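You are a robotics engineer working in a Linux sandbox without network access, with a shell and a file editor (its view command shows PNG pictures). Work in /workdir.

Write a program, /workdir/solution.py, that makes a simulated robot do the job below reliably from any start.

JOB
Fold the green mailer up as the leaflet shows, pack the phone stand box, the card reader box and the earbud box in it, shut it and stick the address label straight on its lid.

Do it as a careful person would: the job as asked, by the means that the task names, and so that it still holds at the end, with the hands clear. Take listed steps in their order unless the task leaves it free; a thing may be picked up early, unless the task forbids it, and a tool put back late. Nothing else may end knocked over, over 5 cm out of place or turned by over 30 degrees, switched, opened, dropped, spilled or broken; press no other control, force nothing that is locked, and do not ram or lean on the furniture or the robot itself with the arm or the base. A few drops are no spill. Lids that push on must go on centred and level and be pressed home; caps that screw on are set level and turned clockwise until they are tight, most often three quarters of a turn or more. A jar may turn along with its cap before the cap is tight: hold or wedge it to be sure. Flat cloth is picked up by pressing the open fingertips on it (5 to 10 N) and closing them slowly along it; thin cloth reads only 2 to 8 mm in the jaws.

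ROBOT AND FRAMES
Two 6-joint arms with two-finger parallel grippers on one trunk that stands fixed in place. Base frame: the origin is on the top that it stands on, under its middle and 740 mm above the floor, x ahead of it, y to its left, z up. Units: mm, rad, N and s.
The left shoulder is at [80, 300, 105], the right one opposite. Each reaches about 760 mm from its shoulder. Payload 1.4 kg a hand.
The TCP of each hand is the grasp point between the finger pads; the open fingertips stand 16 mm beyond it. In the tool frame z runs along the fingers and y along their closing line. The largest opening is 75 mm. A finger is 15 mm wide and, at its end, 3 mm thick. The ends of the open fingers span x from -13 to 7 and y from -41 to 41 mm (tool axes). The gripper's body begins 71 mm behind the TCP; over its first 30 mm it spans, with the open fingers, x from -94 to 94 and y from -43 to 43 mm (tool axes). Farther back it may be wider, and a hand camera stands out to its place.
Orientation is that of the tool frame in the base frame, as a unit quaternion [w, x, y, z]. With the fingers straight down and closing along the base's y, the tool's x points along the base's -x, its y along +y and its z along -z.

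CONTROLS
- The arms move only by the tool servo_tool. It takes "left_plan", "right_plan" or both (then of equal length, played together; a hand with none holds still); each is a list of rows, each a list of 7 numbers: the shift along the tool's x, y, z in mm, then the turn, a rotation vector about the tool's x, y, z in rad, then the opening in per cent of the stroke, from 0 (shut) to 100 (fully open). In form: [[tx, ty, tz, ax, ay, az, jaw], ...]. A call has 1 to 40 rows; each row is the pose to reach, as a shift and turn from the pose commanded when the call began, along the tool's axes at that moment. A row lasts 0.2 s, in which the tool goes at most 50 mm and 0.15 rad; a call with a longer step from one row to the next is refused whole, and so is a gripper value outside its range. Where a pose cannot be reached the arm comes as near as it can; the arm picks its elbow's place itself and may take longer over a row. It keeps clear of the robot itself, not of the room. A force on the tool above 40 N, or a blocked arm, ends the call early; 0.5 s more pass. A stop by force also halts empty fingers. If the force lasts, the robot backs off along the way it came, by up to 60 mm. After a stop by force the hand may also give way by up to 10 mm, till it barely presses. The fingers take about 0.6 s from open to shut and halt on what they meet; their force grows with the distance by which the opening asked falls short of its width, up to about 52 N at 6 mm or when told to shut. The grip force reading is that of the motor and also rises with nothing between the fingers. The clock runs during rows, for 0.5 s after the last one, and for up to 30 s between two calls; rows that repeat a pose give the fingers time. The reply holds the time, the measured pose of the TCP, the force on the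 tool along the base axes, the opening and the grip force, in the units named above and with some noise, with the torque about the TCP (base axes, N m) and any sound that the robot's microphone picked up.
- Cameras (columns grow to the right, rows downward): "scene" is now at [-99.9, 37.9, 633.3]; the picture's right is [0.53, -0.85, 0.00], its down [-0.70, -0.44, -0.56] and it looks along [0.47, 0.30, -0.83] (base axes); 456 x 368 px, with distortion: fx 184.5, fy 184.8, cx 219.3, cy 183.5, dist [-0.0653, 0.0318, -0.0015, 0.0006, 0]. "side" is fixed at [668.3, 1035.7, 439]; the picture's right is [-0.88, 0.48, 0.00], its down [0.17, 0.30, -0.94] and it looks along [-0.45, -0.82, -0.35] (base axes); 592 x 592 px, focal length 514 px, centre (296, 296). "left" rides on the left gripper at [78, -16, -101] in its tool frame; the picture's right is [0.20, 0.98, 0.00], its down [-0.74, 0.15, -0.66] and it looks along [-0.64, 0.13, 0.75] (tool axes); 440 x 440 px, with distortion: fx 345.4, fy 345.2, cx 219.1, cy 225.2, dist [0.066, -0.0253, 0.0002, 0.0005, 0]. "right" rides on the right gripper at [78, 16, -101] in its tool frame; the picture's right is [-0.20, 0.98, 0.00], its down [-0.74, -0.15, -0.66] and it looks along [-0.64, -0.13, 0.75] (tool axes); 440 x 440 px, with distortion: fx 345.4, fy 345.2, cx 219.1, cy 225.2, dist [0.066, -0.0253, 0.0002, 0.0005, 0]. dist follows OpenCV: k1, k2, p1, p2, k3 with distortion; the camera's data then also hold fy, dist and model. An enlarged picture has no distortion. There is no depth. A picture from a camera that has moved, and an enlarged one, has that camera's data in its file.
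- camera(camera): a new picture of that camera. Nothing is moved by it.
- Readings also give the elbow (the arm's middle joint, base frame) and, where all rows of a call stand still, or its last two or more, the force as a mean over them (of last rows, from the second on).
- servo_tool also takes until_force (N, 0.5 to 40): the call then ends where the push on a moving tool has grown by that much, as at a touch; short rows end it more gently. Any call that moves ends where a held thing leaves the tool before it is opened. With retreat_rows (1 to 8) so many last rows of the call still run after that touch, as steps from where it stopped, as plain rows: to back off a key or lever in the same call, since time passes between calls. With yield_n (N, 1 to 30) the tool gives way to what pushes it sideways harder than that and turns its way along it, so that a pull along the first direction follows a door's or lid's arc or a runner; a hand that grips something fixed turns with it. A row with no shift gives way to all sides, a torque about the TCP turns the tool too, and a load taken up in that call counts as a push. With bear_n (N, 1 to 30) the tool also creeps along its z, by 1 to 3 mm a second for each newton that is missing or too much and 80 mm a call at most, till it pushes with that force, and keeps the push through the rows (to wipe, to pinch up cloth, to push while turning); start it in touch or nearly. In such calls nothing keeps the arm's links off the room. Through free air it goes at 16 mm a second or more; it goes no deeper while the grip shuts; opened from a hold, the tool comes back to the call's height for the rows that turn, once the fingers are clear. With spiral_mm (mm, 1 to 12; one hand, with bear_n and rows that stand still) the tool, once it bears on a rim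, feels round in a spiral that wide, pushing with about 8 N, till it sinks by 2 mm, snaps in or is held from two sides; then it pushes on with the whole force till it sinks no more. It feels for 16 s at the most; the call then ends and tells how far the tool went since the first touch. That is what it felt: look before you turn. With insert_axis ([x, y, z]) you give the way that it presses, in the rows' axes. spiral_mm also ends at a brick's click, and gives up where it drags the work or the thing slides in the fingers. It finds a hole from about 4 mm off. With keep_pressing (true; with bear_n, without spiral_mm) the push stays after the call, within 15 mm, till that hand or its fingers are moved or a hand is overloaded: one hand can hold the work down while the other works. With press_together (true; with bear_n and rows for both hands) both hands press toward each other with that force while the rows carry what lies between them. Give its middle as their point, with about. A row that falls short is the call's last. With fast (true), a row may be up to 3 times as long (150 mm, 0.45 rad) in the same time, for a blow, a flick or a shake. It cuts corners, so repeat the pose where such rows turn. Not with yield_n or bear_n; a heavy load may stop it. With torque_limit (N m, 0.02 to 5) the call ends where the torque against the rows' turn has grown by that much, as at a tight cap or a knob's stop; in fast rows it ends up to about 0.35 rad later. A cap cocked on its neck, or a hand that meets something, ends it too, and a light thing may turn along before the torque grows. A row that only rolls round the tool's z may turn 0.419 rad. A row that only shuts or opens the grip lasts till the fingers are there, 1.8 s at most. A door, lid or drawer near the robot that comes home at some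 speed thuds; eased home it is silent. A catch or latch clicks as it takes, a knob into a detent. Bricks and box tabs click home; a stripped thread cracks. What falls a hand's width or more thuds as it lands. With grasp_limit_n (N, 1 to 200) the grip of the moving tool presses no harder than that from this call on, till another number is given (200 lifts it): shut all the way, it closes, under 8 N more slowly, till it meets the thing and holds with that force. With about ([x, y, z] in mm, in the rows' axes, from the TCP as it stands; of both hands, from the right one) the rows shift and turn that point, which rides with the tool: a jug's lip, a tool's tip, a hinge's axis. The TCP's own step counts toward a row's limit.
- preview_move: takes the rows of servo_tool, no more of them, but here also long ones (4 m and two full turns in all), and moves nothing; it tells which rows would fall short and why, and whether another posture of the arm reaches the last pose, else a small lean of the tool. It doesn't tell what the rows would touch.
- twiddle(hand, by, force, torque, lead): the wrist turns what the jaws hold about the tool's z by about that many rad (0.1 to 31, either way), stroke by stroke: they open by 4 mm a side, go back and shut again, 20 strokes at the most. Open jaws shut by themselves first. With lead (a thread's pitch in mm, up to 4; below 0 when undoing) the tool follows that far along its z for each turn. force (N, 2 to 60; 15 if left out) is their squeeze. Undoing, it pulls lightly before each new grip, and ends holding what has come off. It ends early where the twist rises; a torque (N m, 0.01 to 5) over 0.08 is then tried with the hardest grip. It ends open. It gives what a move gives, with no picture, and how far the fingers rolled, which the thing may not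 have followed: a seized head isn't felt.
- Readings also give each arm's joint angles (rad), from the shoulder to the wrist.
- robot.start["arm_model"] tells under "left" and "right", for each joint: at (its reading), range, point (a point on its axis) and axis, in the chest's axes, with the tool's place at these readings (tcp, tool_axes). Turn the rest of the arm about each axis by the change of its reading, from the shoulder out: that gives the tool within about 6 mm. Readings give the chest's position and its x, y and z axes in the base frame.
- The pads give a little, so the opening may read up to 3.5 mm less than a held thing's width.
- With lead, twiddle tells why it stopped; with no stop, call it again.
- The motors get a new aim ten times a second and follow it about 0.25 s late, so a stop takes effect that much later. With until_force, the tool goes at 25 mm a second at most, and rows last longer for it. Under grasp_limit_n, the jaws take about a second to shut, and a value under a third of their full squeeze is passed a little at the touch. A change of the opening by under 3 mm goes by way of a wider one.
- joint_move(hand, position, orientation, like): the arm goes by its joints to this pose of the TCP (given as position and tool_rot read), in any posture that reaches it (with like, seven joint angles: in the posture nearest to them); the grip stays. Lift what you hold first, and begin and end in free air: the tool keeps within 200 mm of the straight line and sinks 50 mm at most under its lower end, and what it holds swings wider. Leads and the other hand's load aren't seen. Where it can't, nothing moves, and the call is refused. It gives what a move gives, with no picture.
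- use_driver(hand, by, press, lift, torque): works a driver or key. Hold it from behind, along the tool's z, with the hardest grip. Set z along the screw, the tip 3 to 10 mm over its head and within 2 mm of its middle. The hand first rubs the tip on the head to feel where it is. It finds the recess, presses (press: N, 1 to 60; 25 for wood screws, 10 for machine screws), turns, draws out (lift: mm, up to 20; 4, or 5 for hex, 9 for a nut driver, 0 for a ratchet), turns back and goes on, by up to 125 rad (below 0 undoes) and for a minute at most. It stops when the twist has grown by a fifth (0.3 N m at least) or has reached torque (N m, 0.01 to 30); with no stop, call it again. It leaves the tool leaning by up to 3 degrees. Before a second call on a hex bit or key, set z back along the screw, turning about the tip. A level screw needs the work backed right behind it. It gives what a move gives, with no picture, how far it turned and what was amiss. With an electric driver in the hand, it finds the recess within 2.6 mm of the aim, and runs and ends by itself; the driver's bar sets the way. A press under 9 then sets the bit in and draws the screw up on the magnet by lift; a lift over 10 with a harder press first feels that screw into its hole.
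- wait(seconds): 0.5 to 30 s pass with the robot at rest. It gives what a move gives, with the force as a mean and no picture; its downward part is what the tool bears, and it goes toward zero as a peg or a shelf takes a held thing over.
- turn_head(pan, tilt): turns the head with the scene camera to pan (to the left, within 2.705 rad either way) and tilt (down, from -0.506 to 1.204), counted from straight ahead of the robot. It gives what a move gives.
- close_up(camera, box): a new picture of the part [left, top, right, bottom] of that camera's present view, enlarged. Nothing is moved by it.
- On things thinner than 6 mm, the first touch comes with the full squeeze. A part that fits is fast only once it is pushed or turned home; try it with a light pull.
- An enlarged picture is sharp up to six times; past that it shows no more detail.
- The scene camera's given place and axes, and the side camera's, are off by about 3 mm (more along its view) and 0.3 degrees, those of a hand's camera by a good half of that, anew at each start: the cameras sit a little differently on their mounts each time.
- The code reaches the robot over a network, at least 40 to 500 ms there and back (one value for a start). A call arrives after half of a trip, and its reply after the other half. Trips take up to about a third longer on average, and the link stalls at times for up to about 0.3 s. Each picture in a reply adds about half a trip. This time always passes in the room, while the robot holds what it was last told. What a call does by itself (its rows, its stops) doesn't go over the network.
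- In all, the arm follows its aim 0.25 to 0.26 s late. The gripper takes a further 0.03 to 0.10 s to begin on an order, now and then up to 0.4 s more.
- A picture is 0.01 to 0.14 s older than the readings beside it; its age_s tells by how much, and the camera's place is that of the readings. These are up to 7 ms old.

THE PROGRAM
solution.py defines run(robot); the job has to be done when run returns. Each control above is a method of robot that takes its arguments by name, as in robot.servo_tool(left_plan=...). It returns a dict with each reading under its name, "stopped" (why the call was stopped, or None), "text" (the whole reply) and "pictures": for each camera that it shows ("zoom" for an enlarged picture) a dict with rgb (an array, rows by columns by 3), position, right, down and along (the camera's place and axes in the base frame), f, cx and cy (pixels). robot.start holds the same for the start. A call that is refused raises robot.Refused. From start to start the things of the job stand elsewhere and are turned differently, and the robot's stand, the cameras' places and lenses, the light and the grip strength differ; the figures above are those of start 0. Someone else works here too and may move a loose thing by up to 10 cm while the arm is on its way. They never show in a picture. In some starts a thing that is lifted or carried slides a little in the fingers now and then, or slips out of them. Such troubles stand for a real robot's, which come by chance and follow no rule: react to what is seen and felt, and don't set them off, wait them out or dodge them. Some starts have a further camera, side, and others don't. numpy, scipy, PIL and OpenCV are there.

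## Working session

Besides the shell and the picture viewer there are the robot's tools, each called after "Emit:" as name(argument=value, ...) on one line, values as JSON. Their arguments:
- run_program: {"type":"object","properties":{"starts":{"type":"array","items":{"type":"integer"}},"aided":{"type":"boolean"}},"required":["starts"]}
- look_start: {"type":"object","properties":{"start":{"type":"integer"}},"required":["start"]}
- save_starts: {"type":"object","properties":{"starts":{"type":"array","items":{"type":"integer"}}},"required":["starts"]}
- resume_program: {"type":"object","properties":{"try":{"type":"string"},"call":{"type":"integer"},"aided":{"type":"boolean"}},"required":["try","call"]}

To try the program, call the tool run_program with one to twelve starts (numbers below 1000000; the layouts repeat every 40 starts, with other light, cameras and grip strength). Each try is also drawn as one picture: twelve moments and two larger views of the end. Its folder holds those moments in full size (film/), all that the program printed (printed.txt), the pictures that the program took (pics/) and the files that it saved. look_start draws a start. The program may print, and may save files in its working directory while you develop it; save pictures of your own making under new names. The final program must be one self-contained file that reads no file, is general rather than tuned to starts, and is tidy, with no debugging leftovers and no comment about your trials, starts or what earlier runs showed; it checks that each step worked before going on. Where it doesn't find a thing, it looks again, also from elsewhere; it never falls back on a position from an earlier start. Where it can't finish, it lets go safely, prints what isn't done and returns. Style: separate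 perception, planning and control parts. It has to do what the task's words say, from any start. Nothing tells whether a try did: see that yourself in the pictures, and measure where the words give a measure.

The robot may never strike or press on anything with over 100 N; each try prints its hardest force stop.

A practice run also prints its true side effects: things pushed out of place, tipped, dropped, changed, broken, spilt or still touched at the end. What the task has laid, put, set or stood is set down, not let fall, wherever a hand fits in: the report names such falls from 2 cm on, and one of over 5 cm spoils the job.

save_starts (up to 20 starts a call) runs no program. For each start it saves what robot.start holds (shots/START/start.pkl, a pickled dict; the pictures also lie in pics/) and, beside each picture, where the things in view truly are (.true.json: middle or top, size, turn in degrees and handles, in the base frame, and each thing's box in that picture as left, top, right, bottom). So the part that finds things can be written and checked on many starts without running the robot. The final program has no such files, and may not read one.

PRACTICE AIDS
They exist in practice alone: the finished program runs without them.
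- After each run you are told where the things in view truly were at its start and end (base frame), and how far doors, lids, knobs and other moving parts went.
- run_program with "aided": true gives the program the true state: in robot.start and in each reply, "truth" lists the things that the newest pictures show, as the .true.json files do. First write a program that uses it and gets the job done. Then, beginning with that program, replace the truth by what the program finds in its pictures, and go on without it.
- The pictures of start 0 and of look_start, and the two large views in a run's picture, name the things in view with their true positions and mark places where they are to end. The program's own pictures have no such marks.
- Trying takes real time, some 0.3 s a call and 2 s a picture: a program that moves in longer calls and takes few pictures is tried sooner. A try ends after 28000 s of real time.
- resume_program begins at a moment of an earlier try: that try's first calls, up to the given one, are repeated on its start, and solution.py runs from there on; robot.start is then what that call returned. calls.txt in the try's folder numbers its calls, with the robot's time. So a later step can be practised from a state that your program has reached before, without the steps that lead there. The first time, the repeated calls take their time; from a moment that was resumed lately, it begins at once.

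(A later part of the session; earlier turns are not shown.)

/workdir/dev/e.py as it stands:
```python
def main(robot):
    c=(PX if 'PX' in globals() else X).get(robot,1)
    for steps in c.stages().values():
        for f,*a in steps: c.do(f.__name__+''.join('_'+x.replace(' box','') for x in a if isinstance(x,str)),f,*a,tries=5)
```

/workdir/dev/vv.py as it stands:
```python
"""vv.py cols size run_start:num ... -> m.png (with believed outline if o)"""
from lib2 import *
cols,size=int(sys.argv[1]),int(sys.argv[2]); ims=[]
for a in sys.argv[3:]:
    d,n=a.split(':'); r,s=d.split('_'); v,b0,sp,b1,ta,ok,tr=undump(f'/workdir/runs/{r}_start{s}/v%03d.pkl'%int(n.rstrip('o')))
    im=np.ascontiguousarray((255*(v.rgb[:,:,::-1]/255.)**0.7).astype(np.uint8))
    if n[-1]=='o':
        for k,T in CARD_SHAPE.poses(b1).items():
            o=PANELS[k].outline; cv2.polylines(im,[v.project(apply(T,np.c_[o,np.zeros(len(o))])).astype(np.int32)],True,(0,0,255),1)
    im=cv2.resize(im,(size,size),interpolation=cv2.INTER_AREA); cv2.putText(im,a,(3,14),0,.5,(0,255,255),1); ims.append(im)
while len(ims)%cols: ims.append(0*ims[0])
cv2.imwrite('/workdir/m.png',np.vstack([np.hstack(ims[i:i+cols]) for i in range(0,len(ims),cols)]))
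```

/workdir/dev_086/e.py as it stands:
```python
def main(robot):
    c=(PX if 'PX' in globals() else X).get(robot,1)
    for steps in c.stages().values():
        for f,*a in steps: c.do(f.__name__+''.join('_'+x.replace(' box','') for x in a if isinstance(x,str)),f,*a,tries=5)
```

View /workdir/m.png

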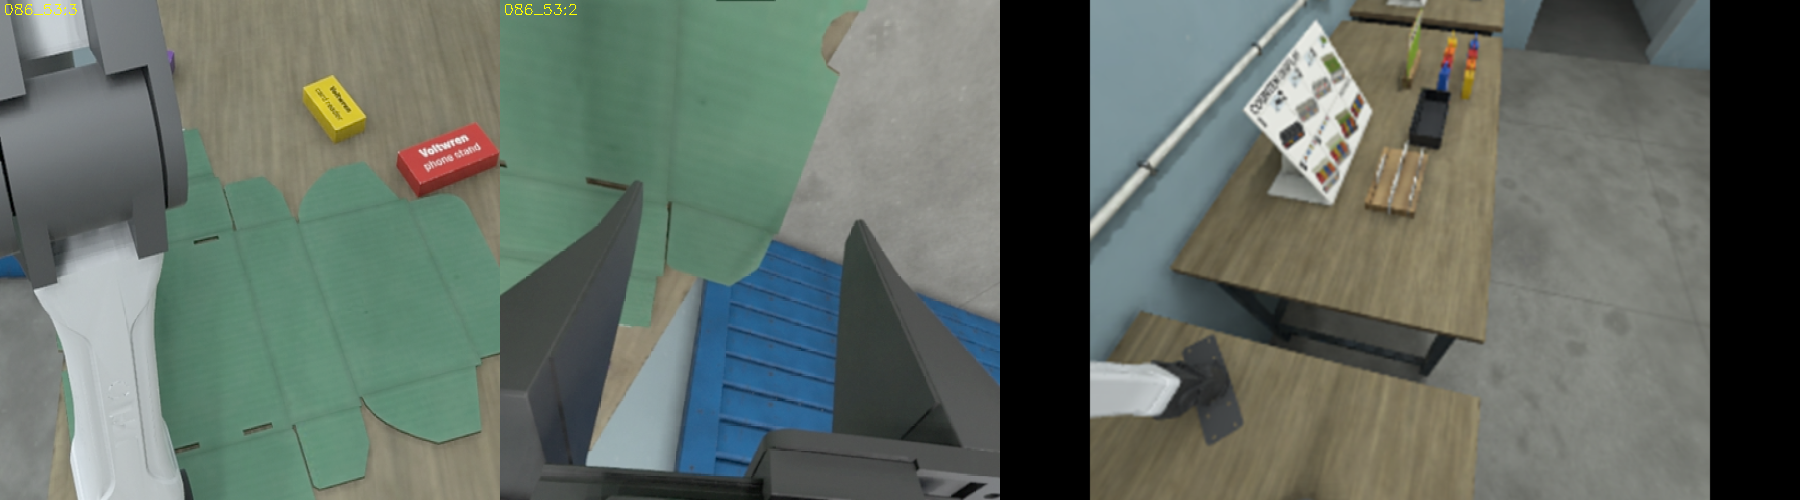

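```bash
cd /workdir/runs; grep -h "out of reach" 086_start*/log.txt | sed 's/hand out of reach, approached as far as the arm can//' | cut -c1-170; sed -n '/DONE lift_front/,$p' 086_start70/log.txt | grep -v 'see.* True' | head -8 | cut -c1-150; grep -B3 "STOP.*force" 086_start7[18]/log.txt -h | cut -c1-150; grep -B4 "not gripped" 086_start71/log.txt | cut -c1-150; sed -n '/DONE raise_side_+/,$p' 086_start41/log.txt | grep -v "astride\|grip\|squeeze.*l200" | cut -c1-175 | head -64
```

```text
stand_back: right : row 30 (row 30: the arm would meet the robot's body; short by 6.0 mm and 0.052 rad)
stand_back: right : row 6 (row 6: the arm would meet the robot's body; short by 12.0 mm and 0.035 rad)
stand_back: right : row 9 (row 9: the arm is stretched; short by 33.0 mm and 0.105 rad)
stand_back: left : row 10 (row 10: the arm would meet the robot's body; short by 10.0 mm and 0.105 rad)
stand_back: left : row 16 (row 16: the arm would meet the robot's body; short by 8.0 mm and 0.14 rad)
stand_back: left : row 39 (row 39: the arm would meet the robot's body; short by 4.0 mm and 0.035 rad)
stand_back: left : row 1 (row 1: the arm would meet the robot's body; short by 5.0 mm and 0.017 rad)
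settle_in: left : row 20 (row 20: the arm would meet the other arm; short by 17.0 mm and 0.052 rad)
settle_in: left : row 1 (row 1: the arm would meet the robot's body; short by 14.0 mm and 0.017 rad)
settle_in: left : row 1 (row 1: the arm would meet the robot's body; short by 10.0 mm and 0.017 rad)
settle_in: left : row 36 (row 36: the arm can't take that pose from this posture; short by 19.0 mm and 0.052 rad)
settle_in: left : row 20 (row 20: the arm is stretched; short by 14.0 mm and 0.052 rad)
DONE lift_front call 76 t=147 cpu=7 [254. 230.] 11 front=62
settle_in: left hand out of reach, approached as far as the arm can: row 20 (row 20: the arm would meet the other arm; short by 17.0 mm and 0.052 rad)
  at call 79
settle_in: left hand out of reach, approached as far as the arm can: row 1 (row 1: the arm would meet the robot's body; short by 14.0 mm and 0.017 rad
  at call 97
settle_in: left hand out of reach, approached as far as the arm can: row 1 (row 1: the arm would meet the robot's body; short by 10.0 mm and 0.017 rad
  at call 115
settle_in: left hand out of reach, approached as far as the arm can: row 36 (row 36: the arm can't take that pose from this posture; short by 19.0 mm 
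   see1 left True 73/79 err [-1  0] -0.3 t0 0.1s
  near [ 94 -52  14] e [ 0 -1  0] f0 l0.0 w74.8 g0 [ 4 -4 -1] M[1 0] y0 t0 
  feel -0.9
  STOP stopped in row 4 (left hand): the force on the tool passed its limit a
--
  down [96 25 -1] e [ 2 -1 -4] f0 l1.2 w60.6 g9 [ 4  3 20] M[0 1] y-1 t0 
  down [81 25 26] e [-13  -1  23] f0 l55.1 w60.3 g10 [ 1 -2 15] M[0 1] y-1 t0 front=55
  down [89 28  1] e [-5  2 -2] f0 l3.3 w60.6 g5 [ 3  2 17] M[1 0] y-1 t0 front=29
  STOP stopped in row 2 (right hand): the force on the tool passed its limit 
PLAN right 0.3 b90 d78 -> b90 d78 
   see37 right True 76/81 err [ 3 -4] -0.2 t0 0.1s
  astride [88 -4 22] e [ 1 -4  0] f0 l0.0 w68.2 g0 [2 4 2] M[-5  3] y0 t0 
  grip [60 -1 32] e [-2 -1  4] f0 l0.0 w8.1 g7 [ 2  2 10] M[-17   2] y0 t0 front=77
stand_front: the front wall was not gripped
DONE raise_side_+ call 775 t=1362 cpu=69 [343.   3.] -5 front=71 back=77 lid=2 fe+=81 be+=81 outer+=39 inner+=26 fe-=81 be-=79 outer-=44 inner-=22
   see85 left True 35/67 err [1 3] -0.1 t0 0.3s
   see86 scene True 210/295 err [1 3] -0.0 t0 1.1s
  slide [-76  33  29] e [-137    8    1] f0 l0.0 w1.9 g52 [-3  4  0] M[-11  19] y-36 t1 front=90 fe+=85 be+=85 outer+=36 fe-=86
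   see87 left True 51/55 err [ 4 -2] -0.1 t0 0.1s
   see88 scene True 162/211 err [2 1] -0.5 t0 0.4s fronte+=80~2(86)
PLAN left 1.3 b145 d25 -> b180 d42 hold [-36. 105.]b-169 d52
   see89 right True 30/58 err [1 1] -0.6 t0 0.3s fronte+=80~2(86)
   see90 scene True 213/239 err [1 1] -0.4 t0 0.1s fronte+=80~2(86)
  down [-36 103  46] e [-10  -2   7] f0 l0.0 w2.4 g52 [-2  3  0] M[ 1 -2] y0 t0 fe+=86 inner+=25 be-=78 outer-=42 inner-=19
   see91 left True 22/33 err [-1 -2] -0.4 t0 0.1s
   see92 scene True 204/258 err [ 0 -1] -0.0 t0 0.1s
  near [ -26 -188   63] e [-2 -1  1] f0 l0.0 w24.0 g0 [4 6 0] M[ 0 -1] y0 t0 fe+=86 be-=78 inner-=19
   [ -24 -172   70] e [0 2 0] f3 l-1.7 w24.0 g0 [-4 -7 -1] M[ 0 -2] y0 t0 fe+=86 be-=78 outer-=44 inner-=19
   [ -24 -117   99] e [0 1 1] f2 l-0.6 w26.8 g0 [-4 -6  0] M[5 2] y3 t0 fe+=85 be+=84 be-=87 outer-=80 top-=2 inner-=19
  down [-26 109  36] e [ 0  4 -3] f0 l0.0 w2.2 g52 [-1  3 12] M[7 2] y3 t0 be+=83 outer+=7 fe-=89 be-=89 outer-=79 top-=2 inner-=19 wing-=-2
   [-27 -90  97] e [-3 -4  2] f0 l3.9 w40.1 g0 [-5 -5  2] M[6 3] y3 t0 be+=84 outer+=7 fe-=90 be-=90 outer-=90 top-=8 inner-=33 wing-=-4
   [-29 -78  90] e [-5 -4  4] f3 l4.9 w48.7 g1 [-4 -5  4] M[6 3] y3 t0 be+=84 outer+=7 fe-=90 be-=90 outer-=90 top-=14 inner-=50 wing-=-4
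   [-26 -70  73] e [-2 -2  0] f6 l-0.5 w47.7 g1 [-5 -2  3] M[6 3] y3 t0 be+=84 outer+=8 fe-=90 be-=90 outer-=90 top-=14 inner-=85 wing-=-3
   [-25 -71  61] e [-1 -4 -1] f6 l-2.3 w41.5 g1 [-4 -1  3] M[6 3] y3 t0 be+=84 outer+=8 fe-=90 be-=90 outer-=90 top-=14 inner-=107 wing-=-3
   [-27 -74  53] e [-3 -3  2] f5 l-0.6 w35.0 g1 [-3  0  2] M[6 3] y3 t0 be+=84 outer+=9 fe-=90 be-=90 outer-=90 top-=13 inner-=119 wing-=-3
   [-26 -82  46] e [-2 -5  2] f5 l-2.9 w26.4 g1 [-4  1  2] M[6 3] y3 t0 be+=84 outer+=10 fe-=90 be-=90 outer-=90 top-=12 inner-=137 wing-=-2
   [-26 -87  43] e [-2 -1  5] f3 l0.1 w18.0 g6 [0 0 7] M[6 3] y3 t0 be+=84 outer+=11 fe-=90 be-=90 outer-=90 top-=22 inner-=136 wing-=-2
  squeeze [-29 -91  42] e [-5  3  7] f0 l0.0 w16.5 g12 [2 0 3] M[5 2] y2 t0 be+=84 outer+=11 fe-=90 be-=90 outer-=90 top-=30 inner-=133 wing-=-2 Y80.09 z9.31
  squeeze [-28 -98  25] e [-4  1  1] f14 l5.0 w14.3 g4 [-1  0  9] M[2 1] y1 t0 fe+=79 be+=83 outer+=10 fe-=90 be-=90 outer-=90 top-=48 inner-=125 Y89.98 z5.51
  squeeze [ -26 -100   21] e [-1  0 -2] f26 l5.0 w10.2 g4 [ 4  1 16] M[2 1] y1 t0 fe+=79 be+=83 outer+=10 fe-=90 be-=90 outer-=90 top-=56 inner-=122 Y94.94 z4.38
  squeeze [ -24 -100   17] e [ 0  0 -6] f38 l5.0 w8.7 g22 [ 1  1 20] M[2 1] y1 t0 fe+=79 be+=83 outer+=12 fe-=90 be-=90 outer-=90 top-=60 inner-=120 Y96.87 z3.93
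  squeeze [-22 -99  13] e [  3   1 -10] f50 l5.0 w8.7 g23 [-6 -1 23] M[2 1] y1 t0 fe+=79 be+=84 outer+=12 fe-=90 be-=90 outer-=90 top-=61 inner-=119 Y96.83 z3.85
  squeeze [-22 -99  13] e [  3   1 -10] f58 l5.0 w8.7 g23 [-6 -1 27] M[3 2] y1 t0 fe+=79 be+=84 outer+=14 fe-=90 be-=90 outer-=90 top-=62 inner-=118 Y96.89 z3.74
  squeeze [-21 -99  11] e [  4   1 -12] f60 l4.0 w8.7 g23 [-4  0 31] M[4 1] y1 t0 fe+=79 be+=84 outer+=16 inner+=24 fe-=90 be-=90 outer-=90 top-=66 inner-=114 Y96.91 z3.32
  squeeze [-27 -99  21] e [-2  0 -2] f14 l4.0 w8.6 g34 [-3 -1 11] M[5 2] y0 t0 fe+=79 be+=84 outer+=18 inner+=24 fe-=90 be-=90 outer-=90 top-=68 inner-=112 Y96.91 z3.03
  squeeze [-26 -99  20] e [-1  1 -3] f26 l4.0 w8.6 g34 [-2 -1 16] M[5 2] y0 t0 fe+=79 be+=84 outer+=18 inner+=24 fe-=90 be-=90 outer-=90 top-=69 inner-=111 Y96.90 z3.01
  squeeze [-23 -99  17] e [ 2  1 -6] f38 l4.0 w8.6 g34 [ 0  0 21] M[5 2] y0 t0 fe+=79 be+=84 outer+=18 inner+=24 fe-=90 be-=90 outer-=90 top-=69 inner-=111 Y96.90 z3.01
  squeeze [-20 -98  13] e [  5   2 -10] f50 l4.0 w8.6 g34 [-4 -1 22] M[5 2] y0 t0 fe+=79 be+=84 outer+=18 inner+=24 fe-=90 be-=90 outer-=90 top-=69 inner-=111 Y96.90 z3.01
  squeeze [-19 -98  10] e [  6   2 -13] f62 l4.0 w8.6 g34 [ 4  1 26] M[5 2] y0 t0 fe+=79 be+=84 outer+=18 inner+=24 fe-=90 be-=90 outer-=90 top-=69 inner-=111 Y96.90 z3.01
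  squeeze [-19 -98  10] e [  6   2 -14] f70 l4.0 w8.6 g34 [-4  1 33] M[5 2] y0 t0 fe+=79 be+=84 outer+=18 inner+=24 fe-=90 be-=90 outer-=90 top-=69 inner-=111 Y96.89 z3.00
  squeeze [-18 -97   9] e [  6   3 -14] f73 l3.0 w8.6 g34 [ 4  1 33] M[5 2] y0 t0 fe+=79 be+=84 outer+=18 inner+=24 fe-=90 be-=90 outer-=90 top-=69 inner-=111 Y96.88 z2.96
  SOUND heard: click, click
   see93 left True 29/41 err [ 0 -9] -0.3 t0 0.1s outer+=35~3(18) inner-=99~2(86)
   see94 scene True 63/125 err [-6 -8] -1.0 t0 0.4s outer+=27~2(18) inner-=99~2(86)
  TRUE fe+=79 be+=84 outer+=18 fe-=90 be-=90 outer-=90 top-=95 inner-=86
  IN
DONE lock_side_- call 837 t=1496 cpu=73 [327.  28.] 139 front=91 back=89 lid=2 fe+=80 be+=81 outer+=27 inner+=23 fe-=90 be-=90 outer-=88 top-=81 inner-=99
   see95 right True 37/57 err [-7 -8] -0.9 t0 0.6s inner-=99~2(86)
   see96 scene False 37/57 err [-7 -8] -0.9 t0 1.3s inner-=99~2(86)
  slide [-75   1  27] e [-136   26   -1] f0 l0.0 w2.0 g52 [ 0 -7  0] M[-29  43] y-28 t0 be+=84 top-=94 inner-=86
   see97 right True 54/66 err [1 4] -0.5 t0 0.1s inner-=99~4(86)
   see98 scene True 192/211 err [1 3] 0.2 t0 0.1s inner-=99~4(86)
PLAN left 0.5 b-90 d38 -> b-94 d25 hold [ -0. -19.]b90 d51
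  STOP stopped in row 33 (right hand): the arm was blocked (upper arm on some
lock_side: stopped in row 33 (right hand): the arm was blocked (upper arm on something outside); the commanded pose is now the measured one
  at call 853
   see99 scene True 151/196 err [1 2] 0.3 t0 0.6s lid=2~2(10) inner-=99~5(86)
   see100 scene True 169/219 err [1 2] 0.3 t0 0.1s lid=2~2(10) inner-=99~5(86)
PLAN left 1.4 b-90 d38 -> b-94 d25 hold [ 25. -19.]b72 d77
   see101 right True 18/20 err [1 2] 0.3 t0 0.1s lid=2~2(10) inner-=99~5(86)
   see102 scene True 142/188 err [1 2] 0.2 t0 0.3s lid=3~2(10) inner-=99~5(86)
  feel 0.7
  down [ 23 -19   4] e [-2  0 -1] f0 l0.0 w0.1 g40 [ 4  0 17] M[-2 -2] y-0 t0 back=90 inner+=24 top-=94 inner-=86
   see103 left True 55/80 err [1 2] 0.0 t0 0.3s inner-=99~5(86)
  near [ -1 224  50] e [-1  0  0] f0 l0.0 w0.4 g40 [-3 -2 -1] M[-2 -2] y-0 t0 back=90 top-=94 inner-=86
   [ -1 211  52] e [-1 -1  3] f3 l-1.4 w0.4 g40 [3 2 0] M[-2 -2] y-0 t0 back=90 inner+=24 top-=94 inner-=86
   [ -1 205  60] e [-1  0  1] f1 l-0.6 w0.4 g40 [ 0  1 -2] M[-2 -2] y-0 t0 back=90 outer+=23 inner+=24 top-=94 inner-=86
   [ -1 194  68] e [-1 -1  3] f3 l-1.6 w0.4 g40 [2 2 0] M[-2 -2] y-0 t0 back=90 outer+=29 inner+=25 top-=94 inner-=86
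```

```bash
cd /workdir/runs; sed -n '/DONE raise_side_+/,$p' 086_start41/log.txt | grep -v "astride\|grip\|squeeze.*l200" | sed 's/top-=9. inner-=8.//; s/inner-=[0-9~]*(8.)//; s/ t0 / /; s/back=90//' | cut -c1-165 | sed -n '65,105p'; cd ../dev; python3 vv.py 4 400 086_41:98o 086_41:99o 086_41:105o 086_41:109o
```

```text
   [ -1 188  59] e [-1  1 -1] f1 l1.2 w0.4 g40 [-3 -2  0] M[-2 -2] y-0  outer+=29 inner+=25 
   [ -1 171  79] e [-1  1  0] f3 l0.8 w0.4 g39 [ 0  1 -2] M[-2 -2] y-0 front=87  outer+=43 top+=2 inner+=25 
   [ -7 140  94] e [-7  3 -3] f3 l2.8 w0.4 g40 [ 0 10 -2] M[-4 -7] y1 front=87 back=89 be+=87 outer+=62 inner+=15 inner-=86
   [ -7 111  82] e [ -7   8 -21] f6 l-1.1 w0.4 g40 [-7 13 -4] M[ -9 -14] y4 t1 front=87 fe+=89 be+=89 outer+=82 top+=-7 inner+=-25 wing+=2 inner-=86
   [ -6 110  83] e [ -6   8 -20] f5 l-1.1 w0.4 g40 [-6 11 -1] M[ -8 -14] y4 t1 front=87 fe+=89 be+=89 outer+=82 top+=-7 inner+=-25 wing+=2 inner-=86
   see104 left False 55/80 err [ 2 15] -3.0 1.5s outer+=50~10(44) inner+=26~4(1) 
   see105 scene True 91/180 err [1 3] -1.4 1.7s outer+=50~10(44) inner+=26~3(1) 
   see106 left False 91/180 err [-3  3] 0.6 1.2s outer+=50~10(43) inner+=26~3(1) wing+=-6~2(1) 
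   see107 left False 91/180 err [-3  3] 0.6 1.9s inner+=26~3(1) wing+=-6~2(1) 
MISS {'inner+': '26>1'}
   see108 right True 60/88 err [ 5 -2] 1.5 1.2s lid=2~2(10) outer+=35~1(43) inner+=25~3(1) wing+=-6~2(1)
  slide [  1 -89  26] e [ -60 -164   -2] f0 l0.0 w2.1 g52 [6 1 0] M[2 7] y43 t1 back=89 lid=10 fe+=86 be+=85 outer+=41
   see109 right True 56/74 err [ 1 -1] 0.2 0.1s lid=3~2(10) inner+=25~4(1) wing+=-6~2(1)
   see110 scene True 194/273 err [2 2] -0.3 1.4s lid=4~2(10) outer+=34~2(40) inner+=25~4(1) wing+=-6~2(1)
MISS {'inner+': '25>1'}
   see111 left True 69/81 err [2 2] -0.2 0.1s lid=4~2(10) 
  slide [ 59 -29  26] e [ -3 -29  -2] f0 l0.0 w2.1 g52 [5 6 1] M[-1 -5] y-24 back=89 lid=10 fe+=86 
   see112 left True 64/79 err [ 0 -3] -0.1 0.1s lid=4~2(10) 
   see113 scene True 144/171 err [1 2] -0.6 0.1s lid=4~2(10) 
PLAN right 1.2 b-143 d22 -> b180 d42 hold [ -0. -19.]b90 d51
   see114 left False 0/1 err [1 2] -0.6 0.0s lid=4~2(10) inner+=24~5(1) 
   see115 scene True 184/305 err [1 2] -0.6 3.7s outer+=32~2(40) inner+=24~5(1) 
  feel 0.1
  down [  0 -20   4] e [ 0 -1 -3] f0 l0.0 w0.0 g40 [ 1  4 12] M[2 4] y1 back=89 outer+=40 
   see116 right False 184/305 err [-1  4] -0.6 1.2s outer+=32~2(40) inner+=24~5(1) 
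   see117 scene True 158/291 err [0 4] -0.6 2.8s outer+=32~2(40) inner+=24~5(1) 
  near [-23 193  50] e [ 1 -1 -1] f0 l0.0 w25.6 g0 [-3  5  0] M[2 3] y1 back=89 outer+=40 
   [-23 177  61] e [ 1 -5  1] f3 l-4.3 w25.6 g0 [-4  6 -2] M[2 3] y1 back=89 outer+=47 
   [-30 135  94] e [-6 17 -5] f1 l15.9 w26.2 g0 [-2 16 -2] M[ 0 -1] y2 t2 back=89 be+=87 outer+=64 top+=3 inner+=8 inner-=86
   [-31 133  94] e [-7 15 -5] f5 l14.1 w26.1 g0 [ 2 13 -3] M[-1 -2] y2 t2 back=89 be+=87 outer+=64 top+=3 inner+=8 inner-=86
   [-31 133  94] e [-7 15 -5] f5 l13.9 w26.4 g0 [ 0 13 -2] M[-1 -3] y2 t2 back=89 be+=87 outer+=64 top+=3 inner+=8 inner-=86
   [-31 133  94] e [-7 15 -5] f5 l13.9 w26.4 g0 [ 0 12 -2] M[-1 -3] y2 t2 back=89 be+=87 outer+=64 top+=3 inner+=8 inner-=86
   [-30  98  95] e [-6 12  0] f0 l7.8 w40.2 g0 [-2 10  3] M[-2 -6] y2 back=85 outer+=90 top+=4 inner+=-3 wing+=84 inner-=87
   [-30  96  94] e [-6 10 -1] f5 l6.0 w40.2 g0 [0 9 3] M[-2 -6] y2 back=85 fe+=91 outer+=90 top+=5 wing+=90 inner-=87
   [-35  96  85] e [-11  22  -1] f8 l4.6 w48.2 g0 [-2 11  6] M[-2 -6] y2 back=85 fe+=91 outer+=90 top+=8 inner+=-2 wing+=90 inner-=87
   [-36  94  77] e [-12  26   4] f11 l-0.5 w46.9 g0 [10 13 13] M[-2 -6] y2 back=85 fe+=92 outer+=90 top+=9 inner+=3 wing+=109 inner-=87
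   [-42  94  75] e [-18  27  14] f11 l-0.4 w41.3 g0 [ 9  9 17] M[-2 -6] y2 back=85 outer+=90 top+=10 inner+=10 wing+=124 inner-=87
   [-41  99  62] e [-17  28  12] f11 l-11.6 w34.5 g0 [-2  8 10] M[-2 -6] y2 back=85 fe+=90 outer+=90 top+=12 inner+=18 inner-=87
   [-41  98  63] e [-17  27  12] f6 l-10.7 w34.6 g0 [-4  9  7] M[-2 -6] y2 back=85 fe+=90 outer+=90 top+=12 inner+=18 inner-=87
   [-41 100  61] e [-17  22  18] f1 l-10.1 w25.6 g0 [ 2 10 10] M[-2 -6] y2 back=85 fe+=90 outer+=90 top+=17 inner+=18 inner-=87
   [-41  99  60] e [-17  22  17] f0 l-10.5 w25.6 g0 [ 2  8 11] M[-2 -6] y2 back=85 fe+=90 outer+=90 top+=17 inner+=18 inner-=87
```

View /workdir/m.png

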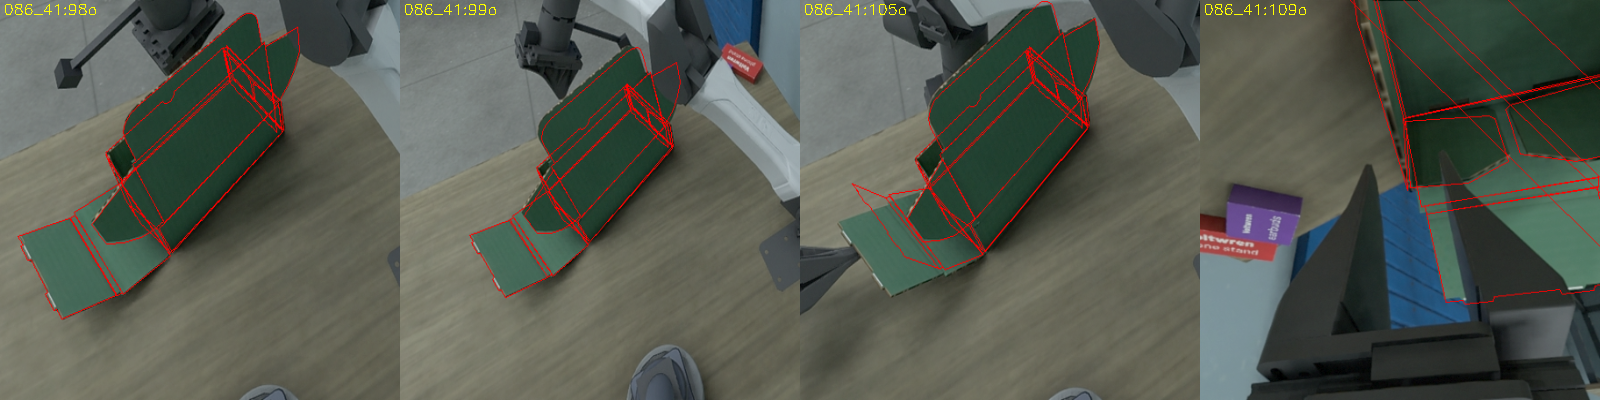

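```bash
cd /workdir/dev; wc -l p*.py x.py e.py; cat p8_job.py
```

```text
   172 p0_geom.py
   358 p1_see.py
   173 p1_v1.py
   288 p1_v2.py
   136 p2_arm.py
    86 p2_old.py
   206 p3_ctl.py
   434 p4_plan.py
   688 p5_moves.py
   252 p5_old.py
   286 p5_v2.py
   686 p5_v3.py
   198 p6_v2.py
   527 p6_work.py
   381 p7_eyes.py
   330 p7_v1.py
   368 p8_job.py
    60 paper.py
   140 x.py
     4 e.py
  5773 total


# ----------------------------------------------------------------------------
# The job, step by step
# ----------------------------------------------------------------------------

SCAN = ((-350, 300), (200, 500), (450, 0), (200, -500), (-350, -300))  # points that the head turns to, to see all round
EAR_IN, SIDE_UP = 62, 28  # how many degrees an ear and an outer wall must keep for the roll


class Job(Hands):

    def __init__(self, robot):
        arms = Arms(robot)
        super().__init__(arms, Eyes(arms))
        self.loose = ["label", *ITEMS]

    def attempt(self, step, *args, tries=6):
        """Runs a step; after trouble it frees the hands, looks again and starts the step anew."""
        self.room.caution, self.room.barred = 0, []
        for self.failures in range(tries):
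            try:
                if self.failures and "mailer" in self.eyes.belief:
                    self.look_round()
                return step(*args)
            except (Trouble, self.arms.robot.Refused, ValueError, IndexError) as trouble:
                print(f"{step.__name__}: {trouble}")
                self.come_free()
                self.room.caution = min(self.room.caution + 7, 10) if "would meet" in str(trouble) else self.room.caution / 2
        raise Trouble(f"{step.__name__} failed")

    def look(self, hand=None, worked=()):
        """Looks at the mailer from a hand and from the head, and from elsewhere till the creases worked on have been seen."""
        eyes = self.eyes
        if hand:
            eyes.track(eyes.hand_view(hand), worked)
        eyes.track(eyes.head_view(apply(eyes.place, (-50, 0, 40)), 230), [name for name in worked if eyes.doubt(name) > 3.5])
        self.refresh()
        for name in list(worked) * 2:
            poses, part = panel_poses(self.room.place, self.angles), list(PANELS).index(name)
            aim = apply(poses[name], (*PANELS[name].outline.mean(0), 0))
            if eyes.doubt(name) > 3.5 and self.go_to_see(hand, aim, lambda eye: np.sum(CARD_SHAPE.edges(poses, eye)[0] == part)):
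                eyes.track(eyes.hand_view(hand), [name])
                self.refresh()

    def go_to_see(self, hand, aim, shown_from):
        """Points a hand's camera at an aim, from a place nearby that shows at least ten of the points wanted."""
        arm = self.arms[hand]
        q = lookouts(self.room, self.angles, hand, arm.mount, [aim], (200, 330), self.rng, [self.balls(other(hand))])
        way = np.linalg.norm(q - arm.true_q, axis=1)
        q, way = q[np.argsort(way)[:15]], np.sort(way)[:15]
        shown = np.array([shown_from((T @ arm.mount)[:3, 3]) for T in arm.kin.forward(q)])
        orders = [[(hand, q[i], arm.jaw)] for i in np.argsort(12 * way - np.minimum(shown, 25))[:3] if shown[i] >= 10]
        return self.try_travel(*orders)

    def bent(self, name):
        """How far a panel is folded; an inner wall is so by two creases."""
        return self.angles[name] + self.angles.get(name.replace("inner", "top"), 0) * ("inner" in name)

    def confirm(self, hand, least):
        """Looks whether some creases have kept at least so many degrees."""
        self.look(hand, list(least))
        for name, angle in least.items():
            if self.bent(name) < angle:
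                raise Trouble(f"the {name} panel did not stay folded")

    def unblock(self, point, radius):
        """Takes the arms out of the head's sight of a ball."""
        for hand in HANDS:
            self.try_travel(self.legs_aside(hand, [np.c_[np.linspace(point, View(self.eyes.head).pose[:3, 3], 12), np.linspace(radius, 10, 12)]]))

    def look_round(self):
        """Finds the mailer and the loose things anew."""
        point = apply(self.room.place, (-30, 0, 40))
        self.expect(slip=8)
        if not self.eyes.track(self.eyes.head_view(point, 300)) or self.failures:
            self.refresh()
            self.unblock(point, 190)
            view = self.eyes.head_view(point, 320)
            if not self.eyes.track(view, [name for name in self.angles if self.eyes.doubt(name) > 9]):
                self.eyes.seek_mailer(view)
        view = self.eyes.whole_view()
        self.eyes.ground.add(view)
        for name in self.loose:
            self.eyes.find_box(view, name)
        self.refresh()

    def scan(self, names):
        """Turns the head all round to map the table and to find some things. Gives those that it did not see."""
        for point in SCAN:
            view = self.eyes.turn_head(point)
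            self.eyes.ground.add(view)
            names = [name for name in names if not self.eyes.find_box(view, name)]
        self.room.table, self.room.fixtures = self.eyes.ground.outline(), self.eyes.ground.fixtures()
        if "label" not in self.eyes.belief:
            self.room.fixtures["unseen feeder"] = Box(flat_pose(450, 0, 0), (600, 2000, FEEDER[2]))
        self.refresh()
        return names

    def search(self, names):
        """Scans till some things are found, moving the arms in between, since they hide much of the table."""
        elbows = {hand: [] for hand in HANDS}
        for _ in range(4):
            names = self.scan(names)
            if not names:
                return
            for hand in HANDS:
                elbows[hand].append(self.balls(hand)[-5:-4] + [0, 0, 0, 30])
                self.make_way(hand, elbows[hand])
        raise Trouble(f"the {names[0]} was not found")

    def locate(self, name, hand=None):
        """Finds a thing that should be near where it was: from a hand, else from the head with the arms out of its sight."""
        eyes, point = self.eyes, np.r_[self.eyes.belief[name][:2], SHAPES[name].foot]
        if not (hand and eyes.find_box(eyes.hand_view(hand), name) or eyes.find_box(eyes.turn_head(point), name)):
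            self.refresh()
            self.unblock(point, 70)
            if not eyes.find_box(eyes.whole_view(), name):
                self.search([name])
        self.refresh()

    def survey(self):
        """Finds the things, and learns how each arm errs by looking at the blank from several postures."""
        eyes = self.eyes
        if not (eyes.find_blank(eyes.scene_view(eyes.head)) or any(eyes.find_blank(eyes.turn_head(point)) for point in SCAN)):
            raise Trouble("the mailer was not found")
        view = eyes.scene_view(eyes.head)
        missing = self.scan([name for name in self.loose if not eyes.find_box(view, name)])
        aims = apply(self.room.place, [(x, y, 0) for x in (-90, 0, 80) for y in (-130, 0, 130)])
        for hand in sorted(HANDS, key=lambda h: np.linalg.norm(self.arms[h].tip - aims[4])):
            arm, used = self.arms[hand], []
            self.make_way(other(hand), [np.array([[*aims[4][:2], z, 200] for z in (100, 300)])])
            for _ in range(8):
                q = lookouts(self.room, {}, hand, arm.mount, aims, (260, 380), self.rng, [self.balls(other(hand))])
                if len(q):
                    fresh = np.min([np.minimum(np.linalg.norm(q - each, axis=1), 1.3) for each in used], 0) if used else 0
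                    self.travel(*[[(hand, each, FULL)] for each in q[np.argsort(0.3 * np.linalg.norm(q - arm.true_q, axis=1) - fresh)[:3]]])
                    if eyes.fit(eyes.hand_view(hand), "mailer", rough=len(used) < 3):
                        used.append(arm.true_q)
                    self.refresh()
                if len(used) == 5:
                    break
        self.search(missing)

    def fetch(self, name, places):
        """Takes a box to a handy spot clear of the blank at some places; where it cannot be gripped, draws it along a little."""
        self.eyes.ground.add(self.eyes.whole_view())
        plan = plan_transfer(self.room, self.angles, name, parking(self.room, self.eyes.ground, name, places))
        if plan:
            T = self.transfer(plan, name)
            self.eyes.belief.put(name, [*T[:2, 3], yaw_of(T)], [4, 4, 0.08])
        else:
            plan = plan_drag(self.room, self.angles, name)
            if plan:
                self.drag(plan, name)
        if plan:
            self.locate(name, plan.hand)
        return bool(plan)

    def clear(self, places, in_way):
        """Moves the boxes that are in the way clear of the blank at some places."""
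        for _ in range(3 * len(ITEMS)):
            near = [name for name in ITEMS if name in self.room.things and in_way(name)]
            near.sort(key=lambda name: not can_grip(self.room, self.angles, name))
            if not any(self.fetch(name, places) for name in near):
                break

    def clear_blank(self, places):
        self.clear(places, lambda name: distance_to_blank(self.room.things[name].corners[:, :2], places).min() < 45)

    def planned(self, plan):
        if plan is None:
            raise Trouble("no way to do it was found")
        return plan

    def move_mailer(self, goal, tolerance=10):
        """Slides the mailer to a place, after moving the boxes that lie in its way. Tells whether there is a way."""
        def in_way(name):
            room = self.room.without(*(each for each in ITEMS if each != name))
            return any(room.card_clearance(place, self.angles) < min(self.room.without(*ITEMS).card_clearance(place, self.angles), 6) for place in path)

        for count in range(10):
            if apart(self.room.place, goal) < tolerance + count:
                return True
            path = mailer_path(self.room.without(*ITEMS), self.angles, goal)
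            if path:
                self.clear([self.room.place, *path[::-2]], in_way)
            plan = path and plan_slide(self.room, self.angles, path)
            if not plan:
                return False
            self.slide(plan)
            self.look(plan.hand)
        raise Trouble("the mailer did not follow")

    def arrange(self, liked, planner, *args, effort=250):
        """A plan for a move, or None. Where it cannot be done well as the mailer lies, that is first moved, to a liked place if possible."""
        def plan_in(room):
            return planner(room, self.angles, *args)

        plan = plan_in(self.room)
        if not plan or plan.cost > GOOD_PLAN or self.failures in (2, 4):
            found = berths(self.room.at(self.room.place), self.angles, liked, plan_in, self.rng, 30 if plan else effort)
            for place in itertools.islice((place for place in found if apart(self.room.place, place) > 12), 6):
                arrived = self.move_mailer(place)
                plan = plan_in(self.room)
                if plan and arrived:
                    break
        return plan

    def arranged(self, liked, planner, *args):
        return self.planned(self.arrange(liked, planner, *args))

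    def lift(self, name, wanted):
        """Pinches a flap up till it rests at an angle."""
        if self.bent(name) < wanted - 6 or self.eyes.doubt(name) > 5:
            if name != "front":
                plan = self.arrange(FLAT_PLACES, plan_pinch, name)
            elif not (plan := plan_pinch(self.room, self.angles, name)):
                self.clear_blank([self.room.place, *WORK_PLACES])
                plan = plan_pinch(self.room, self.angles, name)
            self.pinch(self.planned(plan), name, wanted)
            self.confirm(plan.hand, {name: wanted - 6})

    def settle_in(self):
        """Clears the place where the work is done best and takes the blank there, if the table has room for that."""
        bare = self.room.without(*ITEMS)
        goals = (place for place in FLAT_PLACES if bare.card_clearance(place, self.angles) > 5)
        path = next(filter(None, (mailer_path(bare, self.angles, goal) for goal in itertools.islice(goals, 3))), None)
        if path:
            self.clear_blank(path[::-2] + WORK_PLACES)
            self.move_mailer(path[-1], 15)

    def stand_front(self):
        plan = self.arranged(FLAT_PLACES, plan_bend_front)
        self.bend_front(plan, 15)
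        self.confirm(plan.hand, {"front": 76})

    def lift_back(self):
        if self.angles["back"] < 35 or self.eyes.doubt("back") > 5:
            plan = self.arranged(FLAT_PLACES, plan_crease_back)
            self.crease_back(plan, 14)
            self.confirm(plan.hand, {"back": 25})

    def stand_back(self):
        """Folds the back wall as far over as the room allows. What it lacks, a hand makes up when the first side is locked."""
        plan = self.arrange(BACK_PLACES, plan_fold_back, OVERFOLD, effort=40) or self.arrange(BACK_PLACES, plan_fold_back, 122, effort=60)
        if plan:
            rest = rest_after(plan.stations[-1].angles["back"]) + 6
            self.fold(self.planned(plan), 15, "back", rest)
            self.confirm(plan.hand, {"back": rest - 16 - 6 * self.failures})

    def turn_ear(self, name):
        plan = self.arranged(EAR_PLACES, plan_ear, name)
        self.fold(plan, 10, name, 80)
        self.confirm(plan.hand, {name: EAR_IN})

    def raise_side(self, tag):
        if self.bent("outer" + tag) + self.bent("inner" + tag) < 14:
            self.lift("inner" + tag, 20)
        plan = self.arranged(EAR_PLACES, plan_curl, tag)
        self.fold(plan, 3, "outer" + tag, 50)
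        self.confirm(plan.hand, {"outer" + tag: SIDE_UP})

    def lock_side(self, tag):
        """Rolls an inner wall over till its tabs click, after making up for what has sprung back."""
        for name in ("front ear" + tag, "back ear" + tag):
            if self.angles[name] < EAR_IN and self.angles["outer" + tag] < 60:
                self.turn_ear(name)
        if self.angles["outer" + tag] < SIDE_UP:
            self.raise_side(tag)
        plan = self.arranged(SIDE_PLACES[tag], plan_roll, tag)
        locked = self.roll(plan, tag)
        self.look(plan.hand, [] if locked else ["outer" + tag, "inner" + tag])
        if not locked and self.bent("inner" + tag) < 174:
            raise Trouble("the tabs did not click")

    def turn_wing(self, name):
        plan = self.arranged(WING_PLACES[name[-1]], plan_wing, name)
        self.fold(plan, 18, name, 95)
        self.confirm(plan.hand, {name: 86 - self.failures})

    def shows(self, name, T, hand):
        """Whether a thing is seen in a pose of the mailer's frame: from a hand, from the head or from above."""
        def seen(view):
            return self.eyes.sees_top(view, name, self.room.place @ T)

        def shown_from(eye):
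            return 3 * np.sum(~CARD_SHAPE.hides(panel_poses(self.room.place, self.angles), eye, corners, np.zeros(4, int)))

        corners = apply(self.room.place @ T, [(*xy, SHAPES[name].size[2] + 2) for xy in rectangle(*SHAPES[name].size[:2])])
        return (seen(self.eyes.hand_view(hand)) or seen(self.eyes.head_view(corners.mean(0), 120))
                or self.go_to_see(hand, corners.mean(0), shown_from) and seen(self.eyes.hand_view(hand)))

    def pack(self, name):
        """Puts a box in the middle of the mailer, on what lies there."""
        on_pile, hand = PILE @ shift(self.room.filled * EZ), min(HANDS, key=lambda h: np.linalg.norm(self.arms[h].tip - self.room.place[:3, 3]))
        if not (self.failures and self.shows(name, on_pile, hand)):
            if self.failures:
                self.locate(name)
            for _ in range(5):
                plan = can_grip(self.room, self.angles, name) and self.arrange(PACK_PLACES, plan_pack, name, effort=40)
                if plan or not self.fetch(name, [self.room.place]):
                    break
            self.transfer(self.planned(plan or None), name)
            if not self.shows(name, on_pile, plan.hand):
                raise Trouble(f"the {name} is not seen in the mailer")
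        self.loose.remove(name)
        self.eyes.belief.forget(name)
        self.room.filled += ITEMS[name].size[2]
        self.refresh()

    def crease_tuck(self):
        plan = self.arranged(LID_PLACES, plan_bend_tuck)
        self.bend_tuck(plan, 12)
        self.confirm(plan.hand, {"tuck": 35})

    def shut_lid(self):
        self.locate("label")
        plan = self.arranged(LID_PLACES + EAR_PLACES, plan_finish)
        self.tuck_in(plan, 12)
        self.confirm(plan.hand, {"lid": 78})

    def stick_label(self):
        """Takes the label from the feeder to the lid and presses it on, which also presses the lid home."""
        on_lid = flat_pose(*LABEL_SPOT, np.pi / 2, face("lid", SHUT, (-190, 0))[0][2])
        if not (self.failures and self.shows("label", on_lid, HANDS[0])):
            self.locate("label")
            plan = self.planned(plan_label(self.room, self.angles))
            if not self.take_label(plan):
                raise Trouble("the label did not come off")
            self.look()
            self.lay_label(plan)
            if not self.shows("label", on_lid, other(plan.hand)):
                raise Trouble("the label is not seen on the lid")
        plan = self.planned(plan_dab(self.room, self.angles))
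        self.dab(plan)
        self.confirm(plan.hand, {"lid": 84})

    def stand_clear(self):
        self.unblock(apply(self.room.place, 40 * EZ), 190)

    def stages(self):
        """What has to be done, each with its steps."""
        ears = [(self.turn_ear, f"{wall} ear{tag}") for tag in "-+" for wall in ("front", "back")]
        sides = [(step, tag) for step in (self.raise_side, self.lock_side) for tag in "-+"]
        return {
            "finding the things": [(self.survey,)],
            "folding the mailer up": [(self.lift, "front", 45), (self.settle_in,), (self.lift, "inner-", 20), (self.lift, "inner+", 20),
                                      (self.stand_front,), (self.lift_back,), (self.stand_back,), *ears, *sides,
                                      (self.turn_wing, "wing+"), (self.turn_wing, "wing-")],
            "packing the boxes": [(self.pack, name) for name in ITEMS],
            "shutting the lid": [(self.crease_tuck,), (self.shut_lid,)],
            "sticking the label on": [(self.stick_label,)],
            "taking the hands clear": [(self.stand_clear,)]}


def run(robot):
    job = Job(robot)
    stages = job.stages()
    try:
        for stage, steps in list(stages.items()):
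            for step in steps:
                job.attempt(*step)
            del stages[stage]
    except Trouble:
        print("Not done:", ", ".join(stages))
    else:
        print("The mailer is folded, packed, shut and labelled.")
```

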